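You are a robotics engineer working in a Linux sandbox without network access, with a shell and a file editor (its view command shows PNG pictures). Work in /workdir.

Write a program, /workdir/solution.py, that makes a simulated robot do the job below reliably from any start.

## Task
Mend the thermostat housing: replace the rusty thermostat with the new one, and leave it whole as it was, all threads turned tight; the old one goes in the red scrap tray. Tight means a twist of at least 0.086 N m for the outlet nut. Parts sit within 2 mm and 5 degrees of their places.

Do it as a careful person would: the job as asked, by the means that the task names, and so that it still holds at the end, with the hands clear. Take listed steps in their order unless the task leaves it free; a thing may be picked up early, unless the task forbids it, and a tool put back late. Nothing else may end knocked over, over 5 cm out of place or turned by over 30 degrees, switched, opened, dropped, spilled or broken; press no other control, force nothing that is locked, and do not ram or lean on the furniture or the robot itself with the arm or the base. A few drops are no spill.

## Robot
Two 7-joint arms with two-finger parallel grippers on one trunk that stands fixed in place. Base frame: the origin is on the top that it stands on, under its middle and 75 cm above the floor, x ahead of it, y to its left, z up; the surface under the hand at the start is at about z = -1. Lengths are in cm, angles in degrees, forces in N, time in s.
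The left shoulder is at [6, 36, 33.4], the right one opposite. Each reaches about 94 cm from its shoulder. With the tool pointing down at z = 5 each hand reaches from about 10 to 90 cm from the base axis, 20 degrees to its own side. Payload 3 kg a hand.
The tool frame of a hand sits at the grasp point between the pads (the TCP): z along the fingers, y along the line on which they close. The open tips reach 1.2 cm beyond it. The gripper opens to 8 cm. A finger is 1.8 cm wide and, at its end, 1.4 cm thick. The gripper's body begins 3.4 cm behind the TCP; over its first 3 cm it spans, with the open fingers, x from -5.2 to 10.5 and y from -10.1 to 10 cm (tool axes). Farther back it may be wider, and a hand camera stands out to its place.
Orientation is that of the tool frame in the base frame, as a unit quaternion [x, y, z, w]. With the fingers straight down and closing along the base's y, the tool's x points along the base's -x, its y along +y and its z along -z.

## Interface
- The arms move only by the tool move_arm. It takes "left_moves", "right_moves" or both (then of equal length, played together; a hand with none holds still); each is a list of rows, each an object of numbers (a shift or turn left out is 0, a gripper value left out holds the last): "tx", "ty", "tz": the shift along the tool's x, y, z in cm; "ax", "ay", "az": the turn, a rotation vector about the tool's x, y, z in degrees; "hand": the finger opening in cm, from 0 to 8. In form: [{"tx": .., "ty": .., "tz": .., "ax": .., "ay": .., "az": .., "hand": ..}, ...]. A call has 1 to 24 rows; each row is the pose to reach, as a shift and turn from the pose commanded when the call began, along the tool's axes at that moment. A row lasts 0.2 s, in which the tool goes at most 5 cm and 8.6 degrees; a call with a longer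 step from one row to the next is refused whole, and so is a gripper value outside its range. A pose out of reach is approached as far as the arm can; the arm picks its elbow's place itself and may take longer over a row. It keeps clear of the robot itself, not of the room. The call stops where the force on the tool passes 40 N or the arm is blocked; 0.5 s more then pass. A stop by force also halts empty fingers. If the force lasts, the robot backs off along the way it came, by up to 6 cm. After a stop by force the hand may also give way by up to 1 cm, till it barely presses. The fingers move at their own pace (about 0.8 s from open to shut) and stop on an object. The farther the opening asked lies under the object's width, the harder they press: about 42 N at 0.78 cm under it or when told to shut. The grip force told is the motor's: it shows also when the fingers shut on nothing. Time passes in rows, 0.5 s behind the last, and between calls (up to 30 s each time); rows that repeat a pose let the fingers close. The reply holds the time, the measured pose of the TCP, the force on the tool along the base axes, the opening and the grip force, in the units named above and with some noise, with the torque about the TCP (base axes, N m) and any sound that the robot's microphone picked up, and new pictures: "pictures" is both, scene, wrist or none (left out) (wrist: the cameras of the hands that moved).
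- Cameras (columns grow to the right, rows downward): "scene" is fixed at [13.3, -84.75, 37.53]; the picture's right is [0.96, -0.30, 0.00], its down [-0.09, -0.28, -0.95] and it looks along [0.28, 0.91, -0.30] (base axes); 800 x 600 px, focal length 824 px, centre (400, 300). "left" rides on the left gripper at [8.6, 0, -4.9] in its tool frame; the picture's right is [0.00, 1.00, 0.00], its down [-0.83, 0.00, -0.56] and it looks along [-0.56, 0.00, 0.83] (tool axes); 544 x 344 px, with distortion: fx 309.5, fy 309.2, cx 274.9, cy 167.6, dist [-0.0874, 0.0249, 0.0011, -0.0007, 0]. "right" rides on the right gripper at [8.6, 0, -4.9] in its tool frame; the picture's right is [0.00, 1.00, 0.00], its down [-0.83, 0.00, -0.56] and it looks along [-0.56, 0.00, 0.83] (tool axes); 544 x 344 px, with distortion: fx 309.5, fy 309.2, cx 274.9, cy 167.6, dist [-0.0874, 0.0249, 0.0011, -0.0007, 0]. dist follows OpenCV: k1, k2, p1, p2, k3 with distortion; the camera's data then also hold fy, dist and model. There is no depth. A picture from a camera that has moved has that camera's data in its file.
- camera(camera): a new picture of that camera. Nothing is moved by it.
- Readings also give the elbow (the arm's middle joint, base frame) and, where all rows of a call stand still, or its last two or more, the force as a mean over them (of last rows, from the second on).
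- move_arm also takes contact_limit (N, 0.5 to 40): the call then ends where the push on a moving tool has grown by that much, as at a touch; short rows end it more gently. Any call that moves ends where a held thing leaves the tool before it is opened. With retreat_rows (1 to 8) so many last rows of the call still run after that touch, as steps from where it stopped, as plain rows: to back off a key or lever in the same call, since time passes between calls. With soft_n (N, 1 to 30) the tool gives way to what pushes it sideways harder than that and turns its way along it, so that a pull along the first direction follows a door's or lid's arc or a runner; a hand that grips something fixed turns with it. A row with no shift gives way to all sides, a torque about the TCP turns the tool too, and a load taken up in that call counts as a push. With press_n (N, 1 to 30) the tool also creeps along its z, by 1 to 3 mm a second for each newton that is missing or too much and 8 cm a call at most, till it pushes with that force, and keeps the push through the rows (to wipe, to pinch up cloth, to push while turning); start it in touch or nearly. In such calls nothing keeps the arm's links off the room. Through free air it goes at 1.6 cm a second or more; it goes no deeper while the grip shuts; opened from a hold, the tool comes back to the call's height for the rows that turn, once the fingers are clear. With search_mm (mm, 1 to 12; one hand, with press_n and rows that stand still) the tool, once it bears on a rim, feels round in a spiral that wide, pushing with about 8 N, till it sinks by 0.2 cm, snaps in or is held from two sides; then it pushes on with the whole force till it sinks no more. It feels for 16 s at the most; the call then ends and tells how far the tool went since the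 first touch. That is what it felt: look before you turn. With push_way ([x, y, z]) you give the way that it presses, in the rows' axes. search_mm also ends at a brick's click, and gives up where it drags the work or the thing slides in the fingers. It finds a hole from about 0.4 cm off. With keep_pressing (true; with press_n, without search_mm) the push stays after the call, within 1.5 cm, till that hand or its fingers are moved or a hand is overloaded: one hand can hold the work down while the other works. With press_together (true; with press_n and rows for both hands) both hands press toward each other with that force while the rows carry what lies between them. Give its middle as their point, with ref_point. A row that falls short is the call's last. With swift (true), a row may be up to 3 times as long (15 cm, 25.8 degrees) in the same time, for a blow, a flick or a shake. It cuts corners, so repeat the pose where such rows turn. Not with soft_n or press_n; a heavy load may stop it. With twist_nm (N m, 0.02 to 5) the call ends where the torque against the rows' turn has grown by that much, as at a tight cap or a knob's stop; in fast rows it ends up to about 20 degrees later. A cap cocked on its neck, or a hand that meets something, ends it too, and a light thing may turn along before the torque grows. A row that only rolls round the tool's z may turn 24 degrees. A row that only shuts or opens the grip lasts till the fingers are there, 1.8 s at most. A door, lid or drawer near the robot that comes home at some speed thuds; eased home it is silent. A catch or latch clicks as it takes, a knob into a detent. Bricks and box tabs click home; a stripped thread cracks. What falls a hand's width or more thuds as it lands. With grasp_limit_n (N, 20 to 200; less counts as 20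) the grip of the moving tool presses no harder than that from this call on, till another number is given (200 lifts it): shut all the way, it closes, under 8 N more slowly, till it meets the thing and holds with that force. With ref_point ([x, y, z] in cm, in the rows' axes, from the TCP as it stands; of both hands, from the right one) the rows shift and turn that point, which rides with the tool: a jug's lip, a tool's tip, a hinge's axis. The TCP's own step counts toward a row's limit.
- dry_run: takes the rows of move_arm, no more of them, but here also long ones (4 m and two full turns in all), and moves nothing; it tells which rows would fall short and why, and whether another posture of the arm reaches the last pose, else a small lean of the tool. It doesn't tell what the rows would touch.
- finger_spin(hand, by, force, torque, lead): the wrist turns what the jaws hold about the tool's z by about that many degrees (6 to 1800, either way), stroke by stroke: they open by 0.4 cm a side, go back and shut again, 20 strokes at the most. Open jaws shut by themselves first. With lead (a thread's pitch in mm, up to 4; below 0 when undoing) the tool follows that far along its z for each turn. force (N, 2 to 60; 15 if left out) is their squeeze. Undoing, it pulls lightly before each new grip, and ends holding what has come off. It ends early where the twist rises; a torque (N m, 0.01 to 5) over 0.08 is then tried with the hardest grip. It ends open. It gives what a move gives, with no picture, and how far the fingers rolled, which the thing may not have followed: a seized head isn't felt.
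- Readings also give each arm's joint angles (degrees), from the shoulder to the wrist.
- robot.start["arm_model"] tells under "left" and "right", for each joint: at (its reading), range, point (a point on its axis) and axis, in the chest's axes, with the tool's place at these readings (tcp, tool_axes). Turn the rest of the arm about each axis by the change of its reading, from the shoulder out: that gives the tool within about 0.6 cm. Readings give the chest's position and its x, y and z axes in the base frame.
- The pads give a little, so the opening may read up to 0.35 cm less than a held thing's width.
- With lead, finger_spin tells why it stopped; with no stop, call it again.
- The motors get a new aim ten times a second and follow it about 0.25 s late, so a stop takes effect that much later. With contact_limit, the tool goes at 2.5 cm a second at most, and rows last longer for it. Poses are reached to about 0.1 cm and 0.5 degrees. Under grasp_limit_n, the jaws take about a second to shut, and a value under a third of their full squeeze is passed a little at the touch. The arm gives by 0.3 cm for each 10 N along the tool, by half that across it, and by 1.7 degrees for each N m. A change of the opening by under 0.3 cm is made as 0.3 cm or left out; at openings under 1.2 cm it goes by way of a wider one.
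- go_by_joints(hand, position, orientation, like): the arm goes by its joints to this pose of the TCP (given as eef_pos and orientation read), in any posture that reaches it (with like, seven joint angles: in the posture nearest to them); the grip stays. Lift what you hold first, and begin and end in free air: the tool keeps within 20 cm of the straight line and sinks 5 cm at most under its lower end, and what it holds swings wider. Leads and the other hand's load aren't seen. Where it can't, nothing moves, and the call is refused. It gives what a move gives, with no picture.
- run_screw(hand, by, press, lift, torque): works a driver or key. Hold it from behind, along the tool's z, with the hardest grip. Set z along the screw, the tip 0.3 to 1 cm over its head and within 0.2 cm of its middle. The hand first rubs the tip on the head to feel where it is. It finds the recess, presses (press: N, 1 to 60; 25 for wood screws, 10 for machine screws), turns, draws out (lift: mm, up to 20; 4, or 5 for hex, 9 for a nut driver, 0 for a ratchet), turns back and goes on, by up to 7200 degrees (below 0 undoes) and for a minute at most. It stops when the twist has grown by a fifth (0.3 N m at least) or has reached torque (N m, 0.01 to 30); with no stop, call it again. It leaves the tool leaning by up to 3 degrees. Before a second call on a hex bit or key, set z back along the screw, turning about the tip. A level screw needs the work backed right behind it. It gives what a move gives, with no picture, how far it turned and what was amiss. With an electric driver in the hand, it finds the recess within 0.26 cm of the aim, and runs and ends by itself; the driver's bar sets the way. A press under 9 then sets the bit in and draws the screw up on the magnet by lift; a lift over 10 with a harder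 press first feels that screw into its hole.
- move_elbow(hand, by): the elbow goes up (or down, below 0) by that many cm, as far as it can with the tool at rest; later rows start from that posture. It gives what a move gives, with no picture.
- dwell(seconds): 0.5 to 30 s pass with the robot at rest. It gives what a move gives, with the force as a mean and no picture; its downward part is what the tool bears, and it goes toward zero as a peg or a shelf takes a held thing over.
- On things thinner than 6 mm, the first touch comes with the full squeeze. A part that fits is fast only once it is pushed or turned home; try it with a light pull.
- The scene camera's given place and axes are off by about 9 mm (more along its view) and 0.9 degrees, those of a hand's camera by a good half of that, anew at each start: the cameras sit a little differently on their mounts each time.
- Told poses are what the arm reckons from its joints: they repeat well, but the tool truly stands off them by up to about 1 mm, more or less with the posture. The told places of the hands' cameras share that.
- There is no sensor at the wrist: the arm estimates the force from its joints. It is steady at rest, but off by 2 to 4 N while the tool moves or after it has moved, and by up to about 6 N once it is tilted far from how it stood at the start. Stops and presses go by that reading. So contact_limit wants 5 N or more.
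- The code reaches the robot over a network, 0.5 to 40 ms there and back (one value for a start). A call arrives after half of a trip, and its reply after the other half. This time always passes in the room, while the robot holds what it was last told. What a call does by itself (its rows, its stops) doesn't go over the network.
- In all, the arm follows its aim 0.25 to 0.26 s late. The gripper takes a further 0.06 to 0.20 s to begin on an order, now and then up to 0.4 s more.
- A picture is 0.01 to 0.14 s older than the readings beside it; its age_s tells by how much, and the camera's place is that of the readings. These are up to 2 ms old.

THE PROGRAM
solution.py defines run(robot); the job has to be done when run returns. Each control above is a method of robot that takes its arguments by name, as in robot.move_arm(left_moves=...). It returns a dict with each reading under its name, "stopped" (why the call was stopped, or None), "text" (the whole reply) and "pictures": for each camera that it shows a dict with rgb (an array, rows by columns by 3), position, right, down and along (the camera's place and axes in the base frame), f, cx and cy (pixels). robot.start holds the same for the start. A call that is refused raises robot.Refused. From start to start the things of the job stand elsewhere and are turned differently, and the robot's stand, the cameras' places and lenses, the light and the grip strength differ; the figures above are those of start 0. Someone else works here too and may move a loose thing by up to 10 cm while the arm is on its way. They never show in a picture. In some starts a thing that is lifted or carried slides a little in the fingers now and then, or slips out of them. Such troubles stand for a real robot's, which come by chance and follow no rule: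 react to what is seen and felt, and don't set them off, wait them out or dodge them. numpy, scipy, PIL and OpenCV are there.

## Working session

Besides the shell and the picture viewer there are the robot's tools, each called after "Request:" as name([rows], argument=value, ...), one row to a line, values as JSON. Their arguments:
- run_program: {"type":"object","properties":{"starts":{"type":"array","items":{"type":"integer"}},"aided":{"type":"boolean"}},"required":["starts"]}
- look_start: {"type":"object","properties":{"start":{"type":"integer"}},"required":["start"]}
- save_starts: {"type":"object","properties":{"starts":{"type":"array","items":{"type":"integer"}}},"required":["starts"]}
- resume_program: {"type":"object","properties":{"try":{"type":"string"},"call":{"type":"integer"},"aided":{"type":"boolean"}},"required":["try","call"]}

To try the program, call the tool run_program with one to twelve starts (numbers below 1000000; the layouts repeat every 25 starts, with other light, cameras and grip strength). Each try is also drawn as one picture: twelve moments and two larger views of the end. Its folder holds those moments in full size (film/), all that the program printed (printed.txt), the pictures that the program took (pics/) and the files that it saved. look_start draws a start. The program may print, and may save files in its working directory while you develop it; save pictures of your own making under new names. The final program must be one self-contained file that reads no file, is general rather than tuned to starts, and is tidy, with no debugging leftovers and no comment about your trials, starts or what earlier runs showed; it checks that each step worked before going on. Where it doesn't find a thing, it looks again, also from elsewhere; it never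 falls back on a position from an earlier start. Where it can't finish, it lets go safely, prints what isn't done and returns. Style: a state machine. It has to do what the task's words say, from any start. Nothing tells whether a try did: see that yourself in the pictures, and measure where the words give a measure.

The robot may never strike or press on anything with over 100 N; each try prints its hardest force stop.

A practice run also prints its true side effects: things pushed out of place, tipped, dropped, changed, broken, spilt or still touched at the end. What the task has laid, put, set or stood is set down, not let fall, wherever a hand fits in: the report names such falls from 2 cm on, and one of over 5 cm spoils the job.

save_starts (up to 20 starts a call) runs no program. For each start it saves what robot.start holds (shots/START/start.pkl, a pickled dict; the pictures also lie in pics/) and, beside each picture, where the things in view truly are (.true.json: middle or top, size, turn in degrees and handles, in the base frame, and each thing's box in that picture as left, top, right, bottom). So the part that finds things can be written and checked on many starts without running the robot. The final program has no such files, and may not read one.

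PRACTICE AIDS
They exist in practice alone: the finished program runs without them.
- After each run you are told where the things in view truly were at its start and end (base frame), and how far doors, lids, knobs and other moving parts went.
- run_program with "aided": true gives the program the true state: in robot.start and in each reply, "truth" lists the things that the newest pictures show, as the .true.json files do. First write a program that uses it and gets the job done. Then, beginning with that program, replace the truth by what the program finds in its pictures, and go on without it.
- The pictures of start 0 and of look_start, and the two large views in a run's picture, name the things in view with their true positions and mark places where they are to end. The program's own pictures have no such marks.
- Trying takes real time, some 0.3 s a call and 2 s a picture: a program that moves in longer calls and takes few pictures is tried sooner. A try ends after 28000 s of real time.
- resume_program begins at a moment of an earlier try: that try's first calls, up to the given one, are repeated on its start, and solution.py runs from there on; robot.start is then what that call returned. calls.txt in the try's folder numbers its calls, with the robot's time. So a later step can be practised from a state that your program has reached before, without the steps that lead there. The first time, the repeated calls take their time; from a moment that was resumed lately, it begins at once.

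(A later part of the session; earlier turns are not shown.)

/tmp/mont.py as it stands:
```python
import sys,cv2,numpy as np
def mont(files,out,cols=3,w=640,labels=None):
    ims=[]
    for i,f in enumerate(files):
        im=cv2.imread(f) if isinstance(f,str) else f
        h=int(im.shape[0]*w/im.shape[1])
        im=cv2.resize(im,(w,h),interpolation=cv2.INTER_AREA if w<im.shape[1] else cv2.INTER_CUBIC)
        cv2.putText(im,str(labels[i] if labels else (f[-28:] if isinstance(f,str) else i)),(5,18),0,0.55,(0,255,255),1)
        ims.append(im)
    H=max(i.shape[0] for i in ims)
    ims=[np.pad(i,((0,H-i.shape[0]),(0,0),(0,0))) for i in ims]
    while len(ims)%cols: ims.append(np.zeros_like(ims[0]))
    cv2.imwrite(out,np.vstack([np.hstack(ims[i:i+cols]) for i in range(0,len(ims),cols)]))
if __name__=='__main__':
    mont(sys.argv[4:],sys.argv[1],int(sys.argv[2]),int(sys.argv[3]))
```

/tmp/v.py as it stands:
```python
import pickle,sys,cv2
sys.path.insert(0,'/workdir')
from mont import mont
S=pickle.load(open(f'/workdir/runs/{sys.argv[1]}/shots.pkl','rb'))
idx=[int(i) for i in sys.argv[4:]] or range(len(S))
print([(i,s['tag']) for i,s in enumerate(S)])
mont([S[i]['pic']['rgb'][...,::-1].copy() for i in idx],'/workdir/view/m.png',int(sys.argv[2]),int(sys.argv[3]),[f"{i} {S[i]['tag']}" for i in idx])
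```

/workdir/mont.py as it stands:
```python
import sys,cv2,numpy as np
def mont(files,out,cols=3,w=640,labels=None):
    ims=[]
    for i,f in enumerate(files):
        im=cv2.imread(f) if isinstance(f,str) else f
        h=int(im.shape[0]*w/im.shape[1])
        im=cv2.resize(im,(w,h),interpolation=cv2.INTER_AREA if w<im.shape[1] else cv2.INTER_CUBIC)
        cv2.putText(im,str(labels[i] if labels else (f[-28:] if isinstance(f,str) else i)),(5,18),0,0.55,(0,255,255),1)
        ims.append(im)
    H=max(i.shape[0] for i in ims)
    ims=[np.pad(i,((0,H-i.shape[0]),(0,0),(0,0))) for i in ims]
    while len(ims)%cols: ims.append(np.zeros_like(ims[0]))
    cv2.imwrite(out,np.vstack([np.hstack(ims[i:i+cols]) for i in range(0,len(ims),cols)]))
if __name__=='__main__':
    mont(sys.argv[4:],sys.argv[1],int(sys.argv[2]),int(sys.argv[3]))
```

```bash
cd /workdir; cat src/h_*.py
```

```text
# ---------------------------------------------------------------- handling things

TIGHT_TWIST, WRENCH_SQUEEZE, WRENCH_PRESS = 0.086, 28, 0.45
# A nut is turned with the fingertips this much higher than it is carried, clear of its flange.
TURNING_RISE = 0.22
# Where a part that does not go in is tried next, in steps of the play of its fit.
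PECKS = np.vstack([np.zeros((2, 2)), heading(np.arange(6) * 60), 1.8 * heading(np.arange(10) * 36)])
PARKING_YAWS = range(0, 360, 60)
# The tilts of the tool with which a fallen part is stood up; close over the table only the middle ones are possible.
ROCKING = np.array([-40, -28, -22, -12, 0, 15, 30, 38, 45, 52, 60])
# A part that is let go at a greater lean than this stays lying.
TIPPING = 50

# Where a part is to go: frames to choose from and their prices, the thing that is to bear it,
# whether the tool has to be upright there, and how far it has to turn to both sides.
Goal = namedtuple('Goal', 'frames prices host upright sweep', defaults=[0.0, None, False, 0.0])


def swept(pose, sweep):
    """The task of taking a pose and turning by the sweep to both sides."""
    return [pose, turned(pose, -sweep), turned(pose, sweep)] if sweep else [pose]


def tip_reach(slant):
    """How far the fingertips reach beyond the TCP along a way that slants from them."""
    return abs(heading(slant)) @ (1.2, 0.9)


def grasp_pose(part, frame, yaw, tilt=0.0):
    """The pose that grasps a part in this frame: a wide one by its top if the hand is on that side, else by its foot."""
    yaw = bearing(frame[:, 0]) + yaw
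    slant = wrap(tilt - np.degrees(np.arctan2(frame[:2, 2] @ heading(yaw), frame[2, 2])))
    x, y, z = carried(frame, (0, 0, part.grip.tips + tip_reach(slant) if part.wide and abs(slant) < 90 else 0.3))
    floor = carried(frame, part.corners)[:, 2].min()
    return np.array([x, y, max(z, floor + 0.3 + tip_reach(tilt)), yaw, tilt])


def spin_nut(arm, flats):
    """Turn the nut between the open jaws by so many flats (above 0: undo), in strokes of 30 degrees to each side."""
    poses, openings, middle, way = [], [], arm.pose, np.sign(flats)
    for _ in range(abs(flats)):
        poses += [turned(middle, way * angle) for angle in (10, -10, -30)]
        for angle in (-30, -10, 10, 30, 30):
            poses.append(turned(raised(middle, way * PITCH * (angle + 30) / 360), way * angle))
        openings += [NUT_SLACK] * 3 + [NUT_PINCH] * 4 + [NUT_SLACK]
        middle = raised(middle, way * PITCH / 6)
    stopped = arm.play(poses + [turned(middle, way * 15), middle], openings, grasp_limit_n=200)
    if stopped:
        raise Trouble(f'the nut cannot be turned: {stopped}')


def felt_twist(arm):
    """The mean torque over a few small turns in the tightening direction; each move shifts the single readings."""
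    readings = []
    for _ in range(8):
        arm.move(turned(arm.pose, -1))
        readings.append(arm.twist)
    return np.mean(readings)


def wrench_nut(arm, first, last):
    """One firm stroke between two angles that also holds the housing down. Returns the twist if the nut sticks fast.

    A nut that sticks pries the jaws apart, so their squeeze limits the twist. It is read against that of open jaws.
    """
    middle, twist = arm.pose, None
    arm.move(turned(middle, first), opening=NUT_SLACK, turn=20)
    narrowest = arm.jaws(0, WRENCH_SQUEEZE)
    if narrowest < NUT_PINCH:
        raise Trouble('there is no nut between the jaws')
    arm.move(raised(arm.pose, -WRENCH_PRESS), step=0.06)
    for pose in subdivide([arm.pose, turned(arm.pose, last - first)], 1, 10):
        arm.move(pose, turn=20)
        narrowest = min(narrowest, arm.gap)
        if last < first and arm.gap > narrowest + 0.05:
            twist = felt_twist(arm)
            break
    arm.move(raised(arm.pose, WRENCH_PRESS), opening=NUT_SLACK, step=0.12)
    if twist is None:
        arm.move(raised(middle, PITCH * (last - first) / 360), turn=20)
        return None
    arm.move(turned(middle, 8), turn=20)
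    return twist - felt_twist(arm)


class Fitter(Bench):
    """Picks things up and puts them down."""

    def look(self, arm=None):
        picture = super().look(arm)
        if self.held:
            self.check_hold(picture)
        return picture

    def check_hold(self, picture):
        """See that the part is still in the jaws, and whether it has slid there."""
        arm, part = self.arm, self.held
        if arm.gap < part.grip.width - 0.35:
            raise self.lose(part, 'has slipped out of the fingers')
        expected = part.frame
        freedom = (0.3, 0.1, 0.3, 1, 8, 3) if part.wide else (0, 0, 0.3, 0, 0, 0)
        share = align([picture], part, self.things, freedom, arm.pose[3], reaches=(16, 10, 6, 4, 3, 2))
        if share > 0.55 and np.linalg.norm(carried(part.frame - expected, part.corners), axis=1).max() > 0.12:
            self.hold = np.linalg.inv(arm.frame) @ part.frame
        part.frame = arm.frame @ self.hold

    def reach(self, part, grips, extra, sweep=0.0, limit=HOPELESS):
        """Put the open jaws round a part, in the easiest of the grips (yaw, tilt)."""
        host = self.host(part)
        opening = part.grip.opening + 0.7 * (host.lean > 15)
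        for _ in range(5):
            tasks = [swept(grasp_pose(part, self.frame(part), *grip), sweep) for grip in grips]
            self.hemmed_in.add(host)
            index = self.approach(tasks, opening, host, extra, limit)
            self.hemmed_in.remove(host)
            above = carried(self.frame(part), part.corners)[:, 2].max() - tasks[index][0][2] + 1.8
            if not self.arm.calibrated:
                self.calibrate(host)
            elif self.find(host):
                self.arm.lower(raised(grasp_pose(part, self.frame(part), *grips[index]), above))
                if self.find(host):
                    pose = grasp_pose(part, self.frame(part), *grips[index])
                    self.arm.settle(raised(pose, above), 0.08)
                    self.arm.lower(pose, step=0.3)
                    self.arm.settle(pose, 0.06)
                    return
        raise Trouble(f'the {part.name} does not stay in one place')

    def grasp(self, part):
        """Shut the jaws on a part, which draws it to their middle, and see where along the pads it lies."""
        arm = self.arm
        excess = arm.jaws(0) - part.grip.width
        if not -0.3 < excess < (0.3 if self.stands(self.host(part)) else 1.0):
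            raise self.lose(part, 'is not in the jaws as it should be')
        self.detach(part)
        spin = (bearing(part.frame[:3, :3].T @ arm.axes[:, 1]) - 90) * part.alike_all_round
        hold = np.linalg.inv(arm.frame) @ part.frame @ frame_at(0, spin)
        if part.wide:
            hold[:3, :3] = Rotation.align_vectors(hold[:3, 2] * (1, 0, 1), hold[:3, 2])[0].as_matrix() @ hold[:3, :3]
        hold[1, 3] = -hold[1, 2] * part.corners[:, 2].max() / 2
        part.frame = arm.frame @ hold
        if align([self.look()], part, self.things, (0.2, 0, 0, 0, 0, 0), arm.pose[3]) > 0.7:
            hold = np.linalg.inv(arm.frame) @ part.frame
        self.held, self.hold = part, hold

    def lift(self, part):
        """Take the part between the jaws and draw it gently out of what it sits in."""
        self.grasp(part)
        self.arm.move(raised(self.arm.pose, 4.0 if part.wide and not self.stands(part) else 1.0), step=0.6)
        self.look()

    def carrying_pose(self, frame):
        """The tool pose that brings the held part into a frame."""
        return pose_of(frame @ np.linalg.inv(self.hold))

    def onward(self, part, goal, tilts):
        """What it costs to bring a part to a goal: by arm, by yaw and tilt of the grip, and by frame."""
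        yaws = [0] if part.alike_all_round or not goal.host else part.grip.yaws
        tasks = np.array([swept(grasp_pose(part, frame, yaw, tilt), goal.sweep)
                          for yaw, tilt, frame in product(yaws, tilts, goal.frames)])
        costs = [self.rate(arm, tasks, part.grip.opening, goal.host or part)[0] for arm in self.arms]
        return np.reshape(costs, (2, len(yaws), len(tilts), -1)) + goal.prices

    def fetch(self, part, goal, bearable=HOPELESS):
        """Pick a part up in a grip that also gets it to a goal, unless that adds more to the cost than is bearable."""
        tilts = [0] if goal.upright or self.host(part) is not part else part.grip.tilts
        costs = self.onward(part, goal, tilts).min(3) + np.abs([tilts] * len(part.grip.yaws)) / 5
        self.reach(part, list(product(part.grip.yaws, tilts)), lambda arm: costs[self.arms.index(arm)].ravel(),
                   limit=min(costs.min() + bearable, HOPELESS))
        self.lift(part)

    def parking(self, part, near):
        """Frames in which a part can stand on the table, apart from everything."""
        places = self.free_places(part, 1.0 + 2.0 / part.radius, near, 28, 3.5 + 0.7 * part.radius)
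        return [frame_at(place, yaw) for place, yaw in product(places, PARKING_YAWS)]

    def stopover(self, part, goal):
        """Places on the table, priced by what it costs to take a part from there to a goal."""
        frames, tilts = self.parking(part, HUB), [0] if goal.upright else part.grip.tilts
        costs = self.onward(part, Goal(frames), tilts) + self.onward(part, goal, tilts).min((1, 3), keepdims=True)
        prices = costs.min((0, 1, 2)).reshape(-1, len(PARKING_YAWS)).min(1)
        return Goal(frames, prices.repeat(len(PARKING_YAWS)))

    def shift(self, part, goal):
        """Take a part and stand it on the table."""
        self.fetch(part, goal)
        self.set_down(goal)

    def bring(self, part, goal):
        """Take a part in a grip that gets it to a goal, by way of the table if that is easier."""
        try:
            self.fetch(part, goal, AWKWARD)
        except OutOfReach:
            self.shift(part, self.stopover(part, goal))
            self.fetch(part, goal)

    def stand_up(self, part):
        """Pick a fallen part up with the tool tilted its way, and put it down with the tool tilted back."""
        grips = list(product(bearing(part.frame[:, 2]) - part.yaw + np.arange(0, 360, 22.5), ROCKING))
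        x, y, z = (part.frame[:3, 2] @ tool_axes([grasp_pose(part, part.frame, *grip) for grip in grips])).T
        slants, skews = np.degrees(np.arctan2(x, -z)), np.degrees(np.arctan2(abs(y), np.hypot(x, z)))
        costs = abs(slants - np.clip(slants, -22, 45)) / 2 + abs(slants) / 10 + skews / 2
        if part.wide:
            costs += HOPELESS * ((skews > 25) | (abs(slants) > 88) & (part.lean < 120))
        self.reach(part, grips, lambda arm: costs - costs.min())
        self.lift(part)
        self.park()

    def hover(self, host, seats, height, sweep=0.0):
        """Bring the held part to a height over one of the seats on a host, best the first. Returns that seat."""
        for _ in range(4):
            tasks = [swept(self.carrying_pose(host.frame @ seat), sweep) for seat in seats]
            seat = seats[self.approach(tasks, None, host, lambda arm: 4.0 * (np.arange(len(seats)) > 0))]
            if self.find(host):
                self.arm.move(raised(self.carrying_pose(host.frame @ seat), height), step=1.0)
                if self.find(host):
                    return seat
        raise Trouble(f'the {host.name} does not stay in one place')

    def sinks_to(self, pose):
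        """Lower the held part a little beyond a pose. Returns whether nothing held it up before that."""
        self.arm.go(raised(pose, -0.12), step=0.1)
        return self.arm.position[2] < pose[2] + 0.18

    def lower(self, frame):
        """Lower the held part the last bit, till it stands in a frame."""
        if not any(self.sinks_to(self.carrying_pose(frame)) for _ in range(2)):
            if self.arm.position[2] > self.carrying_pose(frame)[2] + 0.5:
                raise Trouble(f'the {self.held.name} does not come down')

    def let_go(self, frame, host=None):
        """The held part now stands in a frame, by itself or relative to a host."""
        part, self.held = self.held, None
        if host:
            host.bear({**host.parts, part: frame})
        else:
            part.frame = frame
            self.things.append(part)

    def release(self, frame, host=None):
        arm, opening = self.arm, self.held.grip.opening
        self.let_go(frame, host)
        arm.move(raised(arm.pose, 0.1))
        arm.jaws(opening)
        arm.move(raised(arm.pose, 3.5), step=1.0)

    def set_down(self, goal):
        """Put the held part on the table, in the easiest of a goal's frames."""
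        part, tasks = self.held, [[self.carrying_pose(frame)] for frame in goal.frames]
        frame = goal.frames[self.approach(tasks, part.grip.opening, extra=lambda arm: goal.prices)]
        self.check_bare(frame[:3, 3], self.look())
        self.arm.lower(raised(self.carrying_pose(frame), 0.6))
        self.look()
        self.lower(frame)
        self.release(frame)
        if not self.stands(part):
            raise self.lose(part, 'was put down askew')
        self.find(part)

    def check_bare(self, place, picture):
        """See that nothing unknown stands where the held part is to go."""
        for thing in self.things:
            picture.hide_thing(thing)
        picture.clear = cv2.erode(picture.clear, np.ones((15, 15)))
        cells = self.cells()
        taken = (plan_view([picture], cells, ['table'])[0] < 0.05) & self.bare
        if np.sum(taken & (np.linalg.norm(cells - place, axis=2) < self.held.radius + 2)) > self.held.radius:
            self.bare &= ~taken
            raise Trouble(f'something stands where the {self.held.name} was to go')

    def stance(self, tilt):
        """The frame of the held part over the origin, with the tool at a tilt and as low as a table lets it come."""
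        frame = np.eye(4)
        frame[:3] = tool_axes((0, 0, 0, 0, tilt)) @ self.hold[:3]
        lowest = min(carried(frame, self.held.corners)[:, 2].min(), -0.15 - tip_reach(tilt))
        frame[:3, 3] = 0, 0, frame[2, 3] - lowest
        return frame

    def park(self):
        """Put the held part on a free piece of the table: upright, or else lying so that it can be stood up next."""
        part, slant = self.held, self.carrying_pose(np.eye(4))[4]
        tilts = [slant] if abs(slant) < 20 else [np.clip(slant, ROCKING[0], ROCKING[-1]), -22, 15, 45]
        places = self.parking(part, (self.arm.position + HUB) / 2)
        frames = np.concatenate([places @ self.stance(tilt) for tilt in tilts])
        leans = np.degrees(np.arccos(np.clip(frames[:, 2, 2], -1, 1)))
        prices, lying = leans - np.clip(leans - TIPPING, 0, 100 - TIPPING), leans > TIPPING
        if lying.any():
            regrips = [[(*frame[:2, 3], self.table + 2, bearing(frame[:, 2]), 40)] for frame in frames[lying]]
            prices[lying] += self.rate(self.arm, np.array(regrips))[0] / 2
        self.set_down(Goal(frames, prices - prices.min()))

    def insert(self, host, seats, depth, play, sweep=0.0):
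        """Push the held part home into one of the seats on a host. Returns that seat."""
        seat = self.hover(host, seats, depth + 0.4, sweep)
        for peck in PECKS:
            pose = self.carrying_pose(host.frame @ seat) + (*play * peck, 0, 0, 0)
            self.arm.settle(raised(pose, depth + 0.15), play / 3)
            if all(self.sinks_to(raised(pose, height)) for height in (depth - 0.5, 0) if height >= 0):
                self.look()
                return seat
            self.arm.move(raised(pose, depth + 0.4), step=0.4)
            if not self.find(host):
                break
        raise Trouble(f'the {self.held.name} does not go into its place')

    def sits(self, part, picture):
        """Whether a picture shows a part where it belongs on its host."""
        host = self.host(part)
        if not self.sees(host, picture):
            return False
        part.frame = seat = self.frame(part)
        hiding = [Thing(other.name, other.solids, self.frame(other)) for other in host.parts if other is not part]
        share = align([picture], part, hiding, (0.3, 0.3, 0.3, 4, 4, 4) if part.wide else (0, 0, 0.3, 0, 0, 4))
        off = np.linalg.norm(carried(part.frame - seat, part.corners.mean(0)))
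        return share > 0.4 and off < 0.2 and part.lean < 3.5

    def check_still(self, host):
        """See that a host has not turned along with a nut."""
        before = host.frame
        if not self.sees(host, self.look()) or angle_between(before, host.frame) > 8:
            self.homes.setdefault(host, before)
            raise Trouble(f'the {host.name} turns along with a nut')

    def note_turn(self, nut, flats):
        host = self.host(nut)
        frame = host.parts[nut].copy()
        frame[2, 3] = max(frame[2, 3] + flats * PITCH / 6, NUT_SEAT)
        host.bear({**host.parts, nut: frame})
        self.check_still(host)

    def screw(self, nut, flats):
        """Run the nut between the open jaws up (above 0) or down its stud."""
        for count in np.diff(np.linspace(0, flats, 2 + abs(flats) // 12).round().astype(int)):
            spin_nut(self.arm, count)
            self.note_turn(nut, count)

    def tighten(self, nut):
        """Turn the nut between the open jaws down firmly till it is tight. Returns the twist that it has borne."""
        beginnings = []
        for _ in range(27):
            twist = wrench_nut(self.arm, beginnings.pop() if beginnings else 30, -30)
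            self.note_turn(nut, -1)
            if twist is not None and twist > 1.25 * TIGHT_TWIST:
                return twist
            if twist is not None:
                # The jaws may have shut on the nut's corners, where they have no purchase.
                beginnings = beginnings or [30, -10, 10]
        raise Trouble('a nut does not get tight')

    def free_hand(self):
        """Put down what the hand holds, or let go of what it touches, and lift it clear."""
        if self.held:
            self.arm.jaws(0)
            self.look()
            self.park()
        else:
            self.arm.jaws(min(self.arm.gap + 0.7, 8))
            self.arm.move(raised(self.arm.pose, np.clip(HUB[2] - self.arm.pose[2], 0, 4)), step=1.0)
```

```bash
cd /workdir; cat src/i_*.py; cat dev/log.py
```

```text
# ---------------------------------------------------------------- the job

class State(Enum):
    SURVEY = auto()
    CALIBRATE = auto()
    CHOOSE = auto()
    UNDO_NUT = auto()
    REMOVE_OUTLET = auto()
    SCRAP_OLD = auto()
    FIT_NEW = auto()
    FIT_OUTLET = auto()
    FIT_NUT = auto()
    TIGHTEN_NUT = auto()
    PUT_BACK = auto()
    FINISH = auto()
    RECOVER = auto()
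    SEARCH = auto()
    STAND_UP = auto()
    MAKE_WAY = auto()
    GIVE_UP = auto()
    DONE = auto()


# Rounds of views for the left hand; the right hand takes their mirror images.
SURVEY_VIEWS = [[(35, 30, 42, -60, 0), (35, 30, 42, -120, 0), (35, 30, 42, -180, 0)],
                [(33, 24, 42, -155, -22), (33, 24, 42, -30, -22)],
                [(32, 40, 42, 0, 0), (32, 40, 42, 40, -15)]]
NECK_GRIP, BODY_GRIP = Grip(8.8, 3.26, 5.0), Grip(4.3, 6.92, 8.0, (0, 180), (0,))
NUT_SWEEP, THREAD_START, LAST_FLATS = 38, 8, 9
UNSCREWED = frame_at((0, 0, THREAD_FLATS * PITCH / 6), THREAD_START)
PATIENCE = 8


class Job:
    """The state machine: each state's method does one step, checks it and returns the next state."""

    def __init__(self, robot):
        thermostat_grip = Grip(3.15, 1.97, 3.6)
        self.housing = Thing('housing', HOUSING, grip=NECK_GRIP)
        self.outlet = Thing('outlet', OUTLET, period=120, grip=Grip(3.6, 3.26, 5.0))
        self.nuts = [Thing('nut', NUT, period=60, grip=Grip(0.3, 1.27, 2.2, range(0, 360, 60))) for _ in STUDS]
        self.old = Thing('rusty thermostat', thermostat_solids('brown', 'brown'), period=ROUND, grip=thermostat_grip)
        self.new = Thing('new thermostat', thermostat_solids('grey', 'rubber'), period=ROUND, grip=thermostat_grip)
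        self.tray = Thing('scrap tray', TRAY, period=180)
        self.leaflet = Thing('leaflet', LEAFLET)
        self.seats = {nut: frame_at((*stud, NUT_SEAT), bearing(-stud)) for nut, stud in zip(self.nuts, STUDS)}
        self.seats[self.outlet] = frame_at((0, 0, OUTLET_SEAT))
        self.seats[self.old] = frame_at((0, 0, THERMOSTAT_SEAT))
        self.housing.bear(dict(self.seats))
        self.bench = Fitter(robot, [self.housing, self.tray, self.leaflet, self.new])
        self.twists = {}
        self.interrupted, self.failures = None, Counter()

    def survey(self):
        """Find the housing, the tray, the leaflet and the new thermostat."""
        bench, pictures, missing = self.bench, [], list(self.bench.things)
        for views in SURVEY_VIEWS:
            for arm in bench.arms:
                arm.move([*arm.pose[:2], 42, *arm.pose[3:]], opening=8)
                for view in views:
                    arm.move(np.multiply(view, (1, arm.sign, 1, arm.sign, 1)))
                    pictures.append(bench.look(arm))
                seat_camera([picture for picture in pictures if picture.arm is arm])
            for thing in list(missing):
                frames = [frame_at((18, 0, bench.table), yaw) for yaw in range(0, thing.period, 10)]
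                found = [other for other in bench.things if other not in missing]
                if spot(pictures, thing, frames, (40, 60), found, count=16, rise=0.3) > 0.22:
                    missing.remove(thing)
            if not missing:
                bench.set_table(self.housing.place[2])
                bench.map_table(pictures, self.leaflet)
                return State.CALIBRATE
        raise Trouble('not found: ' + ', '.join(thing.name for thing in missing))

    def calibrate(self):
        """Begin with the arm that stands farther from the housing."""
        bench = self.bench
        bench.take_up(max(bench.arms, key=lambda arm: -arm.sign * self.housing.place[1]))
        bench.calibrate(self.housing)
        bench.set_table(self.housing.place[2])
        return State.CHOOSE

    def choose(self):
        """Tell the next step from what stands where."""
        bench, fitted = self.bench, self.housing.parts
        opening, loose_nut = self.new not in fitted, any(nut in fitted and nut not in self.twists for nut in self.nuts)
        bolted = any(nut in fitted and self.flats_up(nut) < THREAD_FLATS / 2 for nut in self.nuts)
        self.housing.grip = NECK_GRIP if bolted else None if self.outlet in fitted else BODY_GRIP
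        due = {State.SEARCH: bench.lost,
               State.CALIBRATE: not any(arm.calibrated for arm in bench.arms),
               State.MAKE_WAY: bench.hemmed_in and self.housing.grip,
               State.STAND_UP: self.fallen(),
               State.UNDO_NUT: opening and loose_nut,
               State.REMOVE_OUTLET: opening and self.outlet in fitted,
               State.SCRAP_OLD: self.old not in self.tray.parts,
               State.FIT_NEW: opening,
               State.FIT_OUTLET: self.outlet not in fitted,
               State.TIGHTEN_NUT: loose_nut,
               State.FIT_NUT: len(self.twists) < len(self.nuts),
               State.PUT_BACK: self.housing in bench.homes}
        return next((state for state in due if due[state]), State.FINISH)

    def fallen(self):
        """The things that do not stand on the table and that a hand may get at."""
        return [thing for thing in self.bench.things if not (self.bench.stands(thing) or thing in self.bench.hemmed_in)]

    def nut_costs(self, frames, change):
        """What it costs to turn the hardest nut with the housing in each of the frames, at a price for changing arms."""
        bench = self.bench
        tasks = np.array([swept(grasp_pose(nut, frame @ self.seats[nut], yaw), NUT_SWEEP)
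                          for frame in frames for nut in self.nuts for yaw in (0, 180)])
        costs = [bench.rate(arm, tasks, spare=self.housing)[0] + change * (arm is not bench.arm) for arm in bench.arms]
        return np.reshape(costs, (2, len(frames), 3, 2)).min(3).max(2).min(0)

    def make_room(self, bearable):
        """Where the hands have too little room to turn the nuts, stand the housing in the open."""
        here = self.nut_costs([self.housing.frame], 0)[0]
        if self.housing.grip and here > bearable:
            frame, cost = self.open_place()
            if cost < here - 2:
                self.move_housing(frame)

    def open_place(self):
        """The frame in which the housing is easiest to work on, and what that costs."""
        housing = self.housing
        places = self.bench.free_places(housing, 0.0, (housing.place + HUB) / 2, 24, 3.0)
        moves = list(product(places, (0, -25, 25, -50, 50)))
        frames = [frame_at(place, housing.yaw + turn) for place, turn in moves]
        parked = [nut.place for nut in self.nuts if nut in self.bench.things]
        effort = [np.linalg.norm(place - housing.place) / 8 + abs(turn) / 40
                  + sum(max(14 - np.linalg.norm(place - other), 0) for other in parked) for place, turn in moves]
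        return min(zip(frames, self.nut_costs(frames, 2) + effort), key=lambda option: option[1])

    def move_housing(self, frame):
        bench, housing = self.bench, self.housing
        goal = Goal([frame], host=housing)
        bench.fetch(housing, goal)
        bench.homes.setdefault(housing, frame_at((*housing.place[:2], bench.table), housing.yaw))
        bench.set_down(goal)

    def flats_up(self, nut):
        """By how many flats a nut on its stud is undone."""
        return round((self.housing.parts[nut][2, 3] - NUT_SEAT) / PITCH * 6)

    def reach_nut(self, nut):
        self.bench.reach(nut, [(0, 0), (180, 0)], lambda arm: np.array([0, 4]), NUT_SWEEP)
        self.bench.arm.move(raised(self.bench.arm.pose, TURNING_RISE))

    def undo_nut(self):
        """Take one nut off and stand it on the table."""
        bench, housing = self.bench, self.housing
        nut = next(nut for nut in self.nuts if nut in housing.parts)
        self.make_room(AWKWARD * (0.5 if nut is self.nuts[0] else 1.5))
        self.reach_nut(nut)
        arm = bench.arm
        if not self.flats_up(nut):
            wrench_nut(arm, 0, 30)
        bench.screw(nut, THREAD_FLATS + 1 - self.flats_up(nut))
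        for flat in range(24):
            middle = arm.pose if flat else raised(arm.pose, -TURNING_RISE)
            arm.move(turned(middle, -30))
            arm.jaws(0)
            arm.move(turned(middle, THREAD_START))
            if not arm.is_held_back():
                break
            arm.move(turned(middle, 30))
            arm.jaws(NUT_SLACK)
            arm.move(raised(middle, PITCH / 6))
        else:
            raise Trouble('a nut does not come off')
        housing.bear({**housing.parts, nut: self.seats[nut] @ UNSCREWED})
        bench.lift(nut)
        bench.park()
        return State.CHOOSE

    def remove_outlet(self):
        """Draw the outlet off its studs and stand it on the table."""
        self.bench.shift(self.outlet, Goal(self.bench.parking(self.outlet, (self.housing.place + HUB) / 2)))
        return State.CHOOSE

    def is_scrapped(self):
        """Whether the hand camera shows the rusty thermostat in the scrap tray."""
        self.bench.find(self.tray)
        inside = np.stack(np.meshgrid(np.arange(-6.0, 7), np.arange(-4.0, 5), 2.5), -1)[:, :, 0]
        return np.sum(plan_view([self.bench.look()], carried(self.tray.frame, inside), ['rust'])[0] > 0.4) >= 5

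    def scrap_old(self):
        """Stand the rusty thermostat in the scrap tray."""
        bench, tray = self.bench, self.tray
        seats = [frame_at((x, 0, TRAY_FLOOR), yaw) for x in (0, -2, 2) for yaw in self.old.grip.yaws]
        bench.bring(self.old, Goal(tray.frame @ seats, host=tray))
        seat = bench.hover(tray, seats, 0.6)
        bench.lower(tray.frame @ seat)
        bench.release(seat, tray)
        if not self.is_scrapped():
            raise bench.lose(self.old, 'is not in the scrap tray')
        return State.CHOOSE

    def fit(self, part, seats, depth):
        bench, housing = self.bench, self.housing
        bench.bring(part, Goal(housing.frame @ seats, host=housing, upright=True))
        bench.release(bench.insert(housing, seats, depth, 0.14), housing)
        if not bench.sits(part, bench.look()):
            raise bench.lose(part, 'does not sit right')

    def fit_new(self):
        """Seat the new thermostat."""
        self.fit(self.new, [frame_at((0, 0, THERMOSTAT_SEAT), yaw) for yaw in self.new.grip.yaws], 0.45)
        return State.CHOOSE

    def fit_outlet(self):
        """Slide the outlet back over the studs."""
        self.make_room(1.5 * AWKWARD)
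        self.fit(self.outlet, [self.seats[self.outlet]], STUD_TOP - OUTLET_SEAT)
        return State.CHOOSE

    def fit_nut(self):
        """Start one nut on its thread."""
        bench, housing = self.bench, self.housing
        nut = min((nut for nut in self.nuts if nut not in housing.parts), key=lambda nut: nut in bench.hemmed_in)
        seats = [self.seats[nut] @ UNSCREWED @ frame_at(0, yaw) for yaw in (0, 180)]
        bench.bring(nut, Goal(housing.frame @ seats, host=housing, upright=True, sweep=NUT_SWEEP))
        bench.insert(housing, seats, 0.4, 0.09, NUT_SWEEP)
        arm = bench.arm
        middle = turned(raised(arm.pose, 0.1), -THREAD_START)
        arm.move(turned(middle, -30))
        if not arm.is_held_back():
            raise Trouble('a nut has not caught its thread')
        bench.let_go(seats[0] @ frame_at(0, -THREAD_START), housing)
        arm.jaws(NUT_SLACK)
        arm.move(raised(middle, TURNING_RISE))
        return State.TIGHTEN_NUT

    def tighten_nut(self):
        """Run the started nut down and turn it till the twist says that it is tight."""
        bench = self.bench
        nut = next(nut for nut in self.nuts if nut in self.housing.parts and nut not in self.twists)
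        if np.linalg.norm(bench.arm.position - grasp_pose(nut, bench.frame(nut), 0)[:3]) > 0.6:
            self.reach_nut(nut)
        bench.screw(nut, min(LAST_FLATS - self.flats_up(nut), 0))
        twist = bench.tighten(nut)
        self.housing.bear({**self.housing.parts, nut: self.seats[nut]})
        bench.arm.move(raised(bench.arm.pose, 3.5), step=1.0)
        if not bench.sits(nut, bench.look()):
            raise Trouble('a nut does not bear on the outlet')
        self.twists[nut] = twist
        return State.CHOOSE

    def put_back(self):
        """Return the housing to where it was taken from."""
        self.move_housing(self.bench.homes[self.housing])
        del self.bench.homes[self.housing]
        return State.CHOOSE

    def finish(self):
        """Take the hand clear of the work."""
        self.bench.withdraw()
        print('Done. Twists of the nuts:', ', '.join(f'{twist:.2f} N m' for twist in self.twists.values()))
        return State.DONE

    def recover(self):
        """Empty the hand after a step that failed."""
        if not self.bench.arm or self.failures[self.interrupted] > PATIENCE:
            return State.GIVE_UP
        self.bench.free_hand()
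        return State.CHOOSE

    def search(self):
        """Find a lost thing. The rusty thermostat stays where it lies if that is in the scrap tray."""
        bench, thing = self.bench, self.bench.lost[-1]
        if not bench.arm.calibrated and self.housing in bench.things:
            bench.calibrate(self.housing)
        bench.search(thing, self.housing.place + (0, 0, OUTLET_SEAT))
        if bench.stands(thing):
            del self.failures[State.STAND_UP]
        if thing is self.old and self.tray.distance(carried(thing.frame, thing.corners.mean(0)[None])) < 0:
            bench.detach(thing)
            self.tray.bear({thing: np.linalg.inv(self.tray.frame) @ thing.frame})
        return State.CHOOSE

    def stand_up(self):
        """Stand a fallen part on the table."""
        self.bench.stand_up(self.fallen()[0])
        return State.CHOOSE

    def make_way(self):
        """Move the neighbour that hinders most away from a thing that no hand gets at."""
        bench = self.bench
        sought = next(iter(bench.hemmed_in))
        movable = [thing for thing in bench.things if thing.grip and bench.stands(thing) and thing not in bench.hemmed_in]
        neighbour = min(movable, key=lambda thing: thing.distance(sought.place[None]) - thing.top, default=None)
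        try:
            if neighbour is self.housing:
                self.move_housing(self.open_place()[0])
            elif neighbour:
                bench.shift(neighbour, Goal(bench.parking(neighbour, (neighbour.place + HUB) / 2)))
        finally:
            bench.hemmed_in.clear()
        return State.CHOOSE

    def give_up(self):
        """Let go safely and tell what is left."""
        if self.bench.arm:
            with suppress(Trouble, self.bench.robot.Refused):
                self.bench.free_hand()
                self.bench.withdraw()
        done = {'scrapping the rusty thermostat': self.old in self.tray.parts,
                'seating the new thermostat': self.new in self.housing.parts,
                'refitting the outlet': self.new in self.housing.parts and self.outlet in self.housing.parts,
                'tightening the nuts': len(self.twists) == len(self.nuts),
                'putting the housing back': self.housing not in self.bench.homes}
        print('Not done:', ', '.join(step for step in done if not done[step]) or 'the last inspection')
        return State.DONE

    def work(self, state):
        while state is not State.DONE:
            try:
                state = getattr(self, state.name.lower())()
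            except (Trouble, self.bench.robot.Refused) as trouble:
                print(f'{state.name}: {trouble}')
                if state is not State.RECOVER:
                    self.interrupted = state
                self.failures[self.interrupted] += 1
                state = State.RECOVER


def run(robot):
    Job(robot).work(State.SURVEY)


# ================================================================ development layer
import pickle, time, os, traceback, functools
cv2.setNumThreads(1)
np.set_printoptions(precision=2, suppress=True, linewidth=220)
RESUME = None
def PATCH(job): pass
class Proxy:
    def __init__(s, robot): s.r, s.start, s.Refused, s.n, s.clock, s.truth = robot, robot.start, robot.Refused, 0, 0, []
    def __getattr__(s, name):
        def call(**kw):
            s.n += 1
            rep = getattr(s.r, name)(**kw)
            s.clock = rep.get('clock', s.clock)
            if rep.get('truth'): s.truth = rep['truth']
            if name in ('move_arm', 'go_by_joints'):
                ex = ' | '.join(l for l in rep['text'].split('\n') if not l.startswith(('clock', 'left', 'right', 'chest')))
                if rep['stopped'] or 'sound' in ex.lower() or 'hear' in ex.lower(): say('!!', name, ex[:300])
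            if name == 'dry_run' and 'fall short' in rep['text']: say('dry:', rep['text'][:160].replace('\n', ' '))
            return rep
        return call
NUT_IN_JAWS = np.array([[-1, 0, 0, 0], [0, 1, 0, 0], [0, 0, -1, 1.5], [0, 0, 0, 1.0]])
P = None; DEPTH = 0; LOOKS = []
def say(*a): print(f'{P.n:4d} {P.clock:6.0f}', ' ' * DEPTH, *[round(float(x), 2) if isinstance(x, float) else x for x in a], flush=True)
NAMES = {'housing': 'thermostat housing', 'outlet': 'water outlet', 'nut': 'outlet nut', 'scrap tray': 'red scrap tray'}
def truth_of(thing, frame=None):
    frame = thing.frame if frame is None else frame
    T = [np.array([*t.get('centre', t.get('top')), t['yaw'], t.get('tilt', 0)]) for t in P.truth if t['name'] == NAMES.get(thing.name, thing.name)]
    if not T: return ''
    t = min(T, key=lambda t: np.linalg.norm(t[:3] - frame[:3, 3]))
    mid = {'housing': (-.63, -.43, 4.2), 'outlet': (1.25, 0, 3), 'nut': (0, 0, .55), 'scrap tray': (0, 0, 1.5), 'leaflet': (9.65, 0, 13.25)}.get(thing.name, (0, 0, 2.08))
    return f'err {carried(frame, np.array(mid)) - t[:3]} {wrap(bearing(frame[:, 0]) - t[3] - 90, thing.period):.1f} tilt {t[4]:.0f}'
def trace(cls, name, after=None, before=None):
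    f = getattr(cls, name) if cls else globals()[name]
    @functools.wraps(f)
    def g(*a, **k):
        global DEPTH
        if before: say(name, *before(*a, **k))
        DEPTH += 1
        try: r = f(*a, **k)
        except Trouble as e:
            if not getattr(e, 'told', 0): e.told = 1; say('TROUBLE in', name, e, *LAST.pop('cost', []))
            raise
        finally: DEPTH -= 1
        if after:
            out = after(r, *a, **k)
            if out is not None: say(name, *out)
        return r
    if cls: setattr(cls, name, g)
    else: globals()[name] = g
LAST = {}
def _al(r, pics, thing, *a, **k): LAST['share'], LAST['frame'] = r, thing.frame
trace(None, 'align', _al)
trace(None, 'spot', lambda r, p, t, *a, **k: (t.name, r, t.place, t.yaw, t.lean, truth_of(t)))
trace(None, 'tumble', lambda r, p, t, o, place: (t.name, r, 'at', place, t.place, 'lean', t.lean, 'way', bearing(t.frame[:, 2]), truth_of(t)))
trace(None, 'likely_places', lambda r, p, t, *a: (t.name, len(p), *r[:4], 'true', *[(x.get('centre', x.get('top')), x.get('tilt', 0)) for x in P.truth if x['name'] == NAMES.get(t.name, t.name)]))
trace(None, 'seat_camera', lambda r, p: (p[0].arm.side, p[0].arm.mount[:3]))
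def _look(r, b, *a):
    LOOKS.append(dict(n=P.n, side=r.arm.side, frame=r.arm.frame, gap=r.arm.gap, mount=r.arm.mount, colour=r.arm.table_colour, truth=P.truth, joints=[x.joints for x in b.arms],
                      things=[(t.name, t.frame, [(q.name, f) for q, f in t.parts.items()]) for t in b.around(None)], held=bool(b.held)))
trace(Bench, 'look', _look)
trace(Bench, 'sees', lambda r, b, t, *p: (t.name, r, LAST['share'], t.place, t.yaw, truth_of(t)))
_rt = Bench.rate
def _rate(b, arm, *a, **k):
    LAST['in'] = LAST.get('in', 0) + 1
    r = _rt(b, arm, *a, **k)
    LAST['in'] -= 1
    if not LAST['in']: LAST.setdefault('cost', []).append(f'{arm.side[0]}{r[0].min():.0f}')
    return r
Bench.rate = _rate
trace(Bench, 'approach', lambda r, b, tasks, *a, **k: (b.arm.side, b.arm.pose, 'cost', *LAST.pop('cost'), 'q', b.arm.joints.round()))
trace(Bench, 'take_up', before=lambda b, arm: (arm.side,))
trace(Bench, 'calibrate', lambda r, b, t: (LAST['share'], b.arm.mount[:3], np.degrees(b.arm.mount[3:]), t.place, truth_of(t)))
trace(Arm, 'settle', lambda r, a, pose, tol: (a.position - pose[:3], wrap(pose_of(a.frame) - pose)[3:], 'F', a.force))
trace(Fitter, 'grasp', lambda r, b, part: (part.name, b.arm.gap, b.arm.reply[b.arm.side + '_grasp_force'], b.hold[:3, 3], 'F', b.arm.force))
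def _hold(r, b, pic):
    f = np.linalg.inv(b.arm.frame) @ LAST['frame']
    return (b.held.name, LAST['share'], 'gap', b.arm.gap, 'fit', f[:3, 3], Rotation.from_matrix(f[:3, :3] @ LAST['hold'][:3, :3].T).as_rotvec(degrees=True).round(1), 'hold', LAST['hold'][:3, 3], 'SLID' if b.hold is not LAST['hold'] else '', truth_of(b.held))
_ch = Fitter.check_hold
def _ch2(b, pic):
    LAST['hold'] = b.hold
    return _ch(b, pic)
Fitter.check_hold = _ch2
trace(Fitter, 'check_hold', _hold)
def _move(r, a, *path, **k):
    if k.get('step', 9) <= 0.2: return (a.position - a.pose[:3], 'F', a.force, a.gap)
trace(Arm, 'go', _move)
def _play(r, a, poses, openings=None, **k):
    if len(poses) == 1 and openings is None: LAST.setdefault('steps', []).append(f'{a.gap * 100 - 100:.0f}/{a.twist * 100:.0f}')
trace(Arm, 'play', _play)
trace(Fitter, 'sits', lambda r, b, part, pic: (part.name, r, LAST['share'], carried(part.frame - b.frame(part), part.corners.mean(0)), part.lean, truth_of(part, b.frame(part))))
def _pt(r, arm, a, b):
    n = Thing('nut', NUT, arm.frame @ NUT_IN_JAWS, 60)
    return (b - a, r, *LAST.pop('steps', [])[-26:], truth_of(n), 'hyaw', [t['yaw'] for t in P.truth if 'housing' in t['name']])
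_wr = wrench_nut
def wrench_nut(*a, **k):
    LAST.pop('steps', 0)
    return _wr(*a, **k)
trace(None, 'wrench_nut', _pt)
trace(None, 'plan_view', lambda r, p, pts, paints: (int((r[0] > .4).sum()), r[0].max()) if paints == ['rust'] else None)
class Saver(pickle.Pickler):
    def persistent_id(s, o): return 'robot' if o is P else o.__name__ if isinstance(o, type) and globals().get(o.__name__) is o and o.__name__ != 'Counter' else None
class Loader(pickle.Unpickler):
    def persistent_load(s, i): return P if i == 'robot' else globals()[i]
def _state(state):
    def before(job):
        with open(f'ck{P.n}.pkl', 'wb') as f: Saver(f).dump((job, state.name))
        pickle.dump(LOOKS, open('looks.pkl', 'wb'))
        return ('=========', f'cpu {time.process_time():.0f}')
    return before
for _s in State:
    if hasattr(Job, _s.name.lower()) and _s.name != 'CHOOSE': trace(Job, _s.name.lower(), before=_state(_s))
_run = run
def run(robot):
    global P
    P = Proxy(robot)
    try:
        if RESUME:
            P.n = RESUME[1]
            job, name = Loader(open(f'/workdir/runs/{RESUME[0]}/ck{RESUME[1]}.pkl', 'rb')).load()
            PATCH(job)
            job.work(State[name])
        else: _run(P)
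    except Exception: print(traceback.format_exc()[-1500:])
    pickle.dump(LOOKS, open('looks.pkl', 'wb'))
    say('END')
_print = print
def print(*a, flush=False):
    with open('log.txt', 'a') as f: _print(*a, file=f)
    if not flush and a[0].startswith(('Done', 'Not', 'Trace')): _print(*a)
```

```bash
cd /workdir; ls runs/042_start415 runs/042_start415/pics | head -60; cat runs/042_start415/log.txt; cat dev/v.py; cat dev/off.py
```

```text
runs/042_start415:
calls.txt
ck0.pkl
ck34.pkl
film
film.png
log.txt
looks.pkl
pics
printed.txt
solution.py

runs/042_start415/pics:
000_left.json
000_left.png
000_right.json
000_right.png
000_scene.json
000_scene.png
003_left.json
003_left.png
006_left.json
006_left.png
008_left.json
008_left.png
012_right.json
012_right.png
014_right.json
014_right.png
016_right.json
016_right.png
020_left.json
020_left.png
023_left.json
023_left.png
026_right.json
026_right.png
029_right.json
029_right.png
032_left.json
032_left.png
035_left.json
035_left.png
038_right.json
038_right.png
040_right.json
040_right.png
   0      0  survey ========= cpu 0
   7      9   seat_camera left [-0.2  -0.5  -0.15]
  14     17   seat_camera right [ 0.5  -0.2   0.15]
  14     17   spot housing 0.24 [  9.28 -19.47  -0.8 ] 22.78 0.0 
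  14     17   spot scrap tray 0.46 [21.46  6.82 -0.96] 78.15 0.0 
  14     17   spot leaflet 0.15 [ 35.13 -20.56   0.63] -7.67 0.0 
  14     17   spot new thermostat 0.47 [ 24.52 -46.69  -0.65] 1.73 0.0 
  19     26   seat_camera left [-0.2  -0.5  -0.15]
  24     32   seat_camera right [ 0.5  -0.2   0.15]
  24     32   spot leaflet 0.13 [ 35.12 -20.1    0.57] -8.13 0.0 
  29     38   seat_camera left [-0.2  -0.5  -0.15]
  34     42   seat_camera right [ 0.5  -0.2   0.15]
  34     42   spot leaflet 0.18 [ 34.53 -21.34  -1.23] -5.09 0.0 
  34     42   TROUBLE in survey not found: leaflet
SURVEY: not found: leaflet
  34     42  recover ========= cpu 6
  34     42  give_up ========= cpu 6
Not done: scrapping the rusty thermostat, seating the new thermostat, refitting the outlet, tightening the nuts
  34     42  END
# v.py cols width run:n[c|r] ...
exec(open('/workdir/dev/off.py').read())
ims=[];lab=[]
for a in sys.argv[3:]:
    if ':' in a: run,a=a.split(':')
    p,T,l=look(run,int(a.rstrip('cr'))); lab.append(f"{run[4:]} {l['n']}")
    ims.append(classes(p) if a[-1]=='c' else np.uint8(p.rgb[...,::-1]).copy() if a[-1]=='r' else draw(p,T,int(sys.argv[2])/544))
    if a[-1]=='c': print(l['n'],l['colour'],p.arm.table_colour)
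mont(ims,'/workdir/view/m.png',int(sys.argv[1]),int(sys.argv[2]),lab)
import pickle, sys, time, glob, json
sys.path.insert(0,'/workdir')
from mont import mont
for _f in sorted(glob.glob('/workdir/src/*.py')): exec(compile(open(_f).read(),_f,'exec'))
np.set_printoptions(precision=2,suppress=True,linewidth=200)
NUT_IN_JAWS = np.array([[-1, 0, 0, 0], [0, 1, 0, 0], [0, 0, -1, 1.5], [0, 0, 0, 1.0]])
class FakeRobot:
    class Refused(Exception): pass
    def __init__(s):
        s.start={'stopped':None}
        for side in SIDES:
            T=link_frames(READY,side)[7]
            s.start.update({side+'_eef_pos':T[:3,3],side+'_orientation':Rotation.from_matrix(T[:3,:3]).as_quat(),side+'_joint angles':READY,side+'_finger_gap':8,side+'_wrist_force':[0,0,0],side+'_ft_torque':[0,0,0]})
def run_dir(run): return sorted(glob.glob(f'/workdir/runs/{run}'))[-1]
def looks(run): return pickle.load(open(run_dir(run)+'/looks.pkl','rb'))
def fresh(name):
    J=Job(FakeRobot()); t=next(t for t in [J.housing,J.outlet,J.old,J.new,J.tray,J.leaflet,*J.nuts] if t.name==name); t.bear({}); return t
def look(run,n):
    L=looks(run); k=int(np.argmin([abs(l['n']-n) for l in L])); l=L[k]; f=sorted((f for f in glob.glob(run_dir(run)+'/pics/*.png') if '/000_' not in f),key=lambda f:int(f.split('/')[-1].split('_')[0]))[k][:-4]
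    shot=json.load(open(f+'.json')); shot['rgb']=cv2.imread(f+'.png')[...,::-1]
    arm=Arm(FakeRobot(),l['side']); arm.frame,arm.gap,arm.mount,arm.table_colour=l['frame'],l['gap'],l['mount'],l['colour']
    body=MAST_CAPSULES+[c for q,s in zip(l['joints'],SIDES) for c in placed_capsules(q,s,3 if s==l['side'] else 7)]
    T=[]
    for name,fr,parts in l['things']:
        t=fresh(name); t.frame=fr; t.bear({fresh(a):b for a,b in parts})
        if fr is not None: T.append(t)
    return Picture(shot,arm,body),T,l
class Loader(pickle.Unpickler):
    def persistent_load(s,i): return FakeRobot() if i=='robot' else globals()[i]
def ck(run,n): return Loader(open(f'{run_dir(run)}/ck{n}.pkl','rb')).load()[0]
COL=dict(table=(160,80,20),grey=(170,170,170),black=(20,20,20),brass=(0,220,255),rust=(20,70,140),green=(0,200,0),red=(0,0,220))
def classes(p): return np.uint8(sum(p.odds[k][...,None]*np.array(COL[k]) for k in COL))
def draw(p,things,k=1.5,reach=3):
    im=cv2.resize(np.uint8(np.clip((p.rgb[...,::-1]/255)**0.8*255,0,255)),None,fx=k,fy=k,interpolation=cv2.INTER_CUBIC)
    A=[*things,p.fingers]
    for t in A:
        pts,st,pa=p.outline(t,[o for o in A if o is not t],4.0)
        if len(pts):
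            m,s=p.edges(pts,st,pa,reach)
            for u,mi,si in zip(p.pixels(pts),m,s):
                cv2.circle(im,tuple(np.int32(np.round(((u+.5)*k-.5)*8))),10 if k>1.5 else 6,(0,255,0) if si>.15 and abs(mi)<1.2 else (0,0,255) if si>.15 else (255,0,255),-1,cv2.LINE_AA,3)
    return im
```

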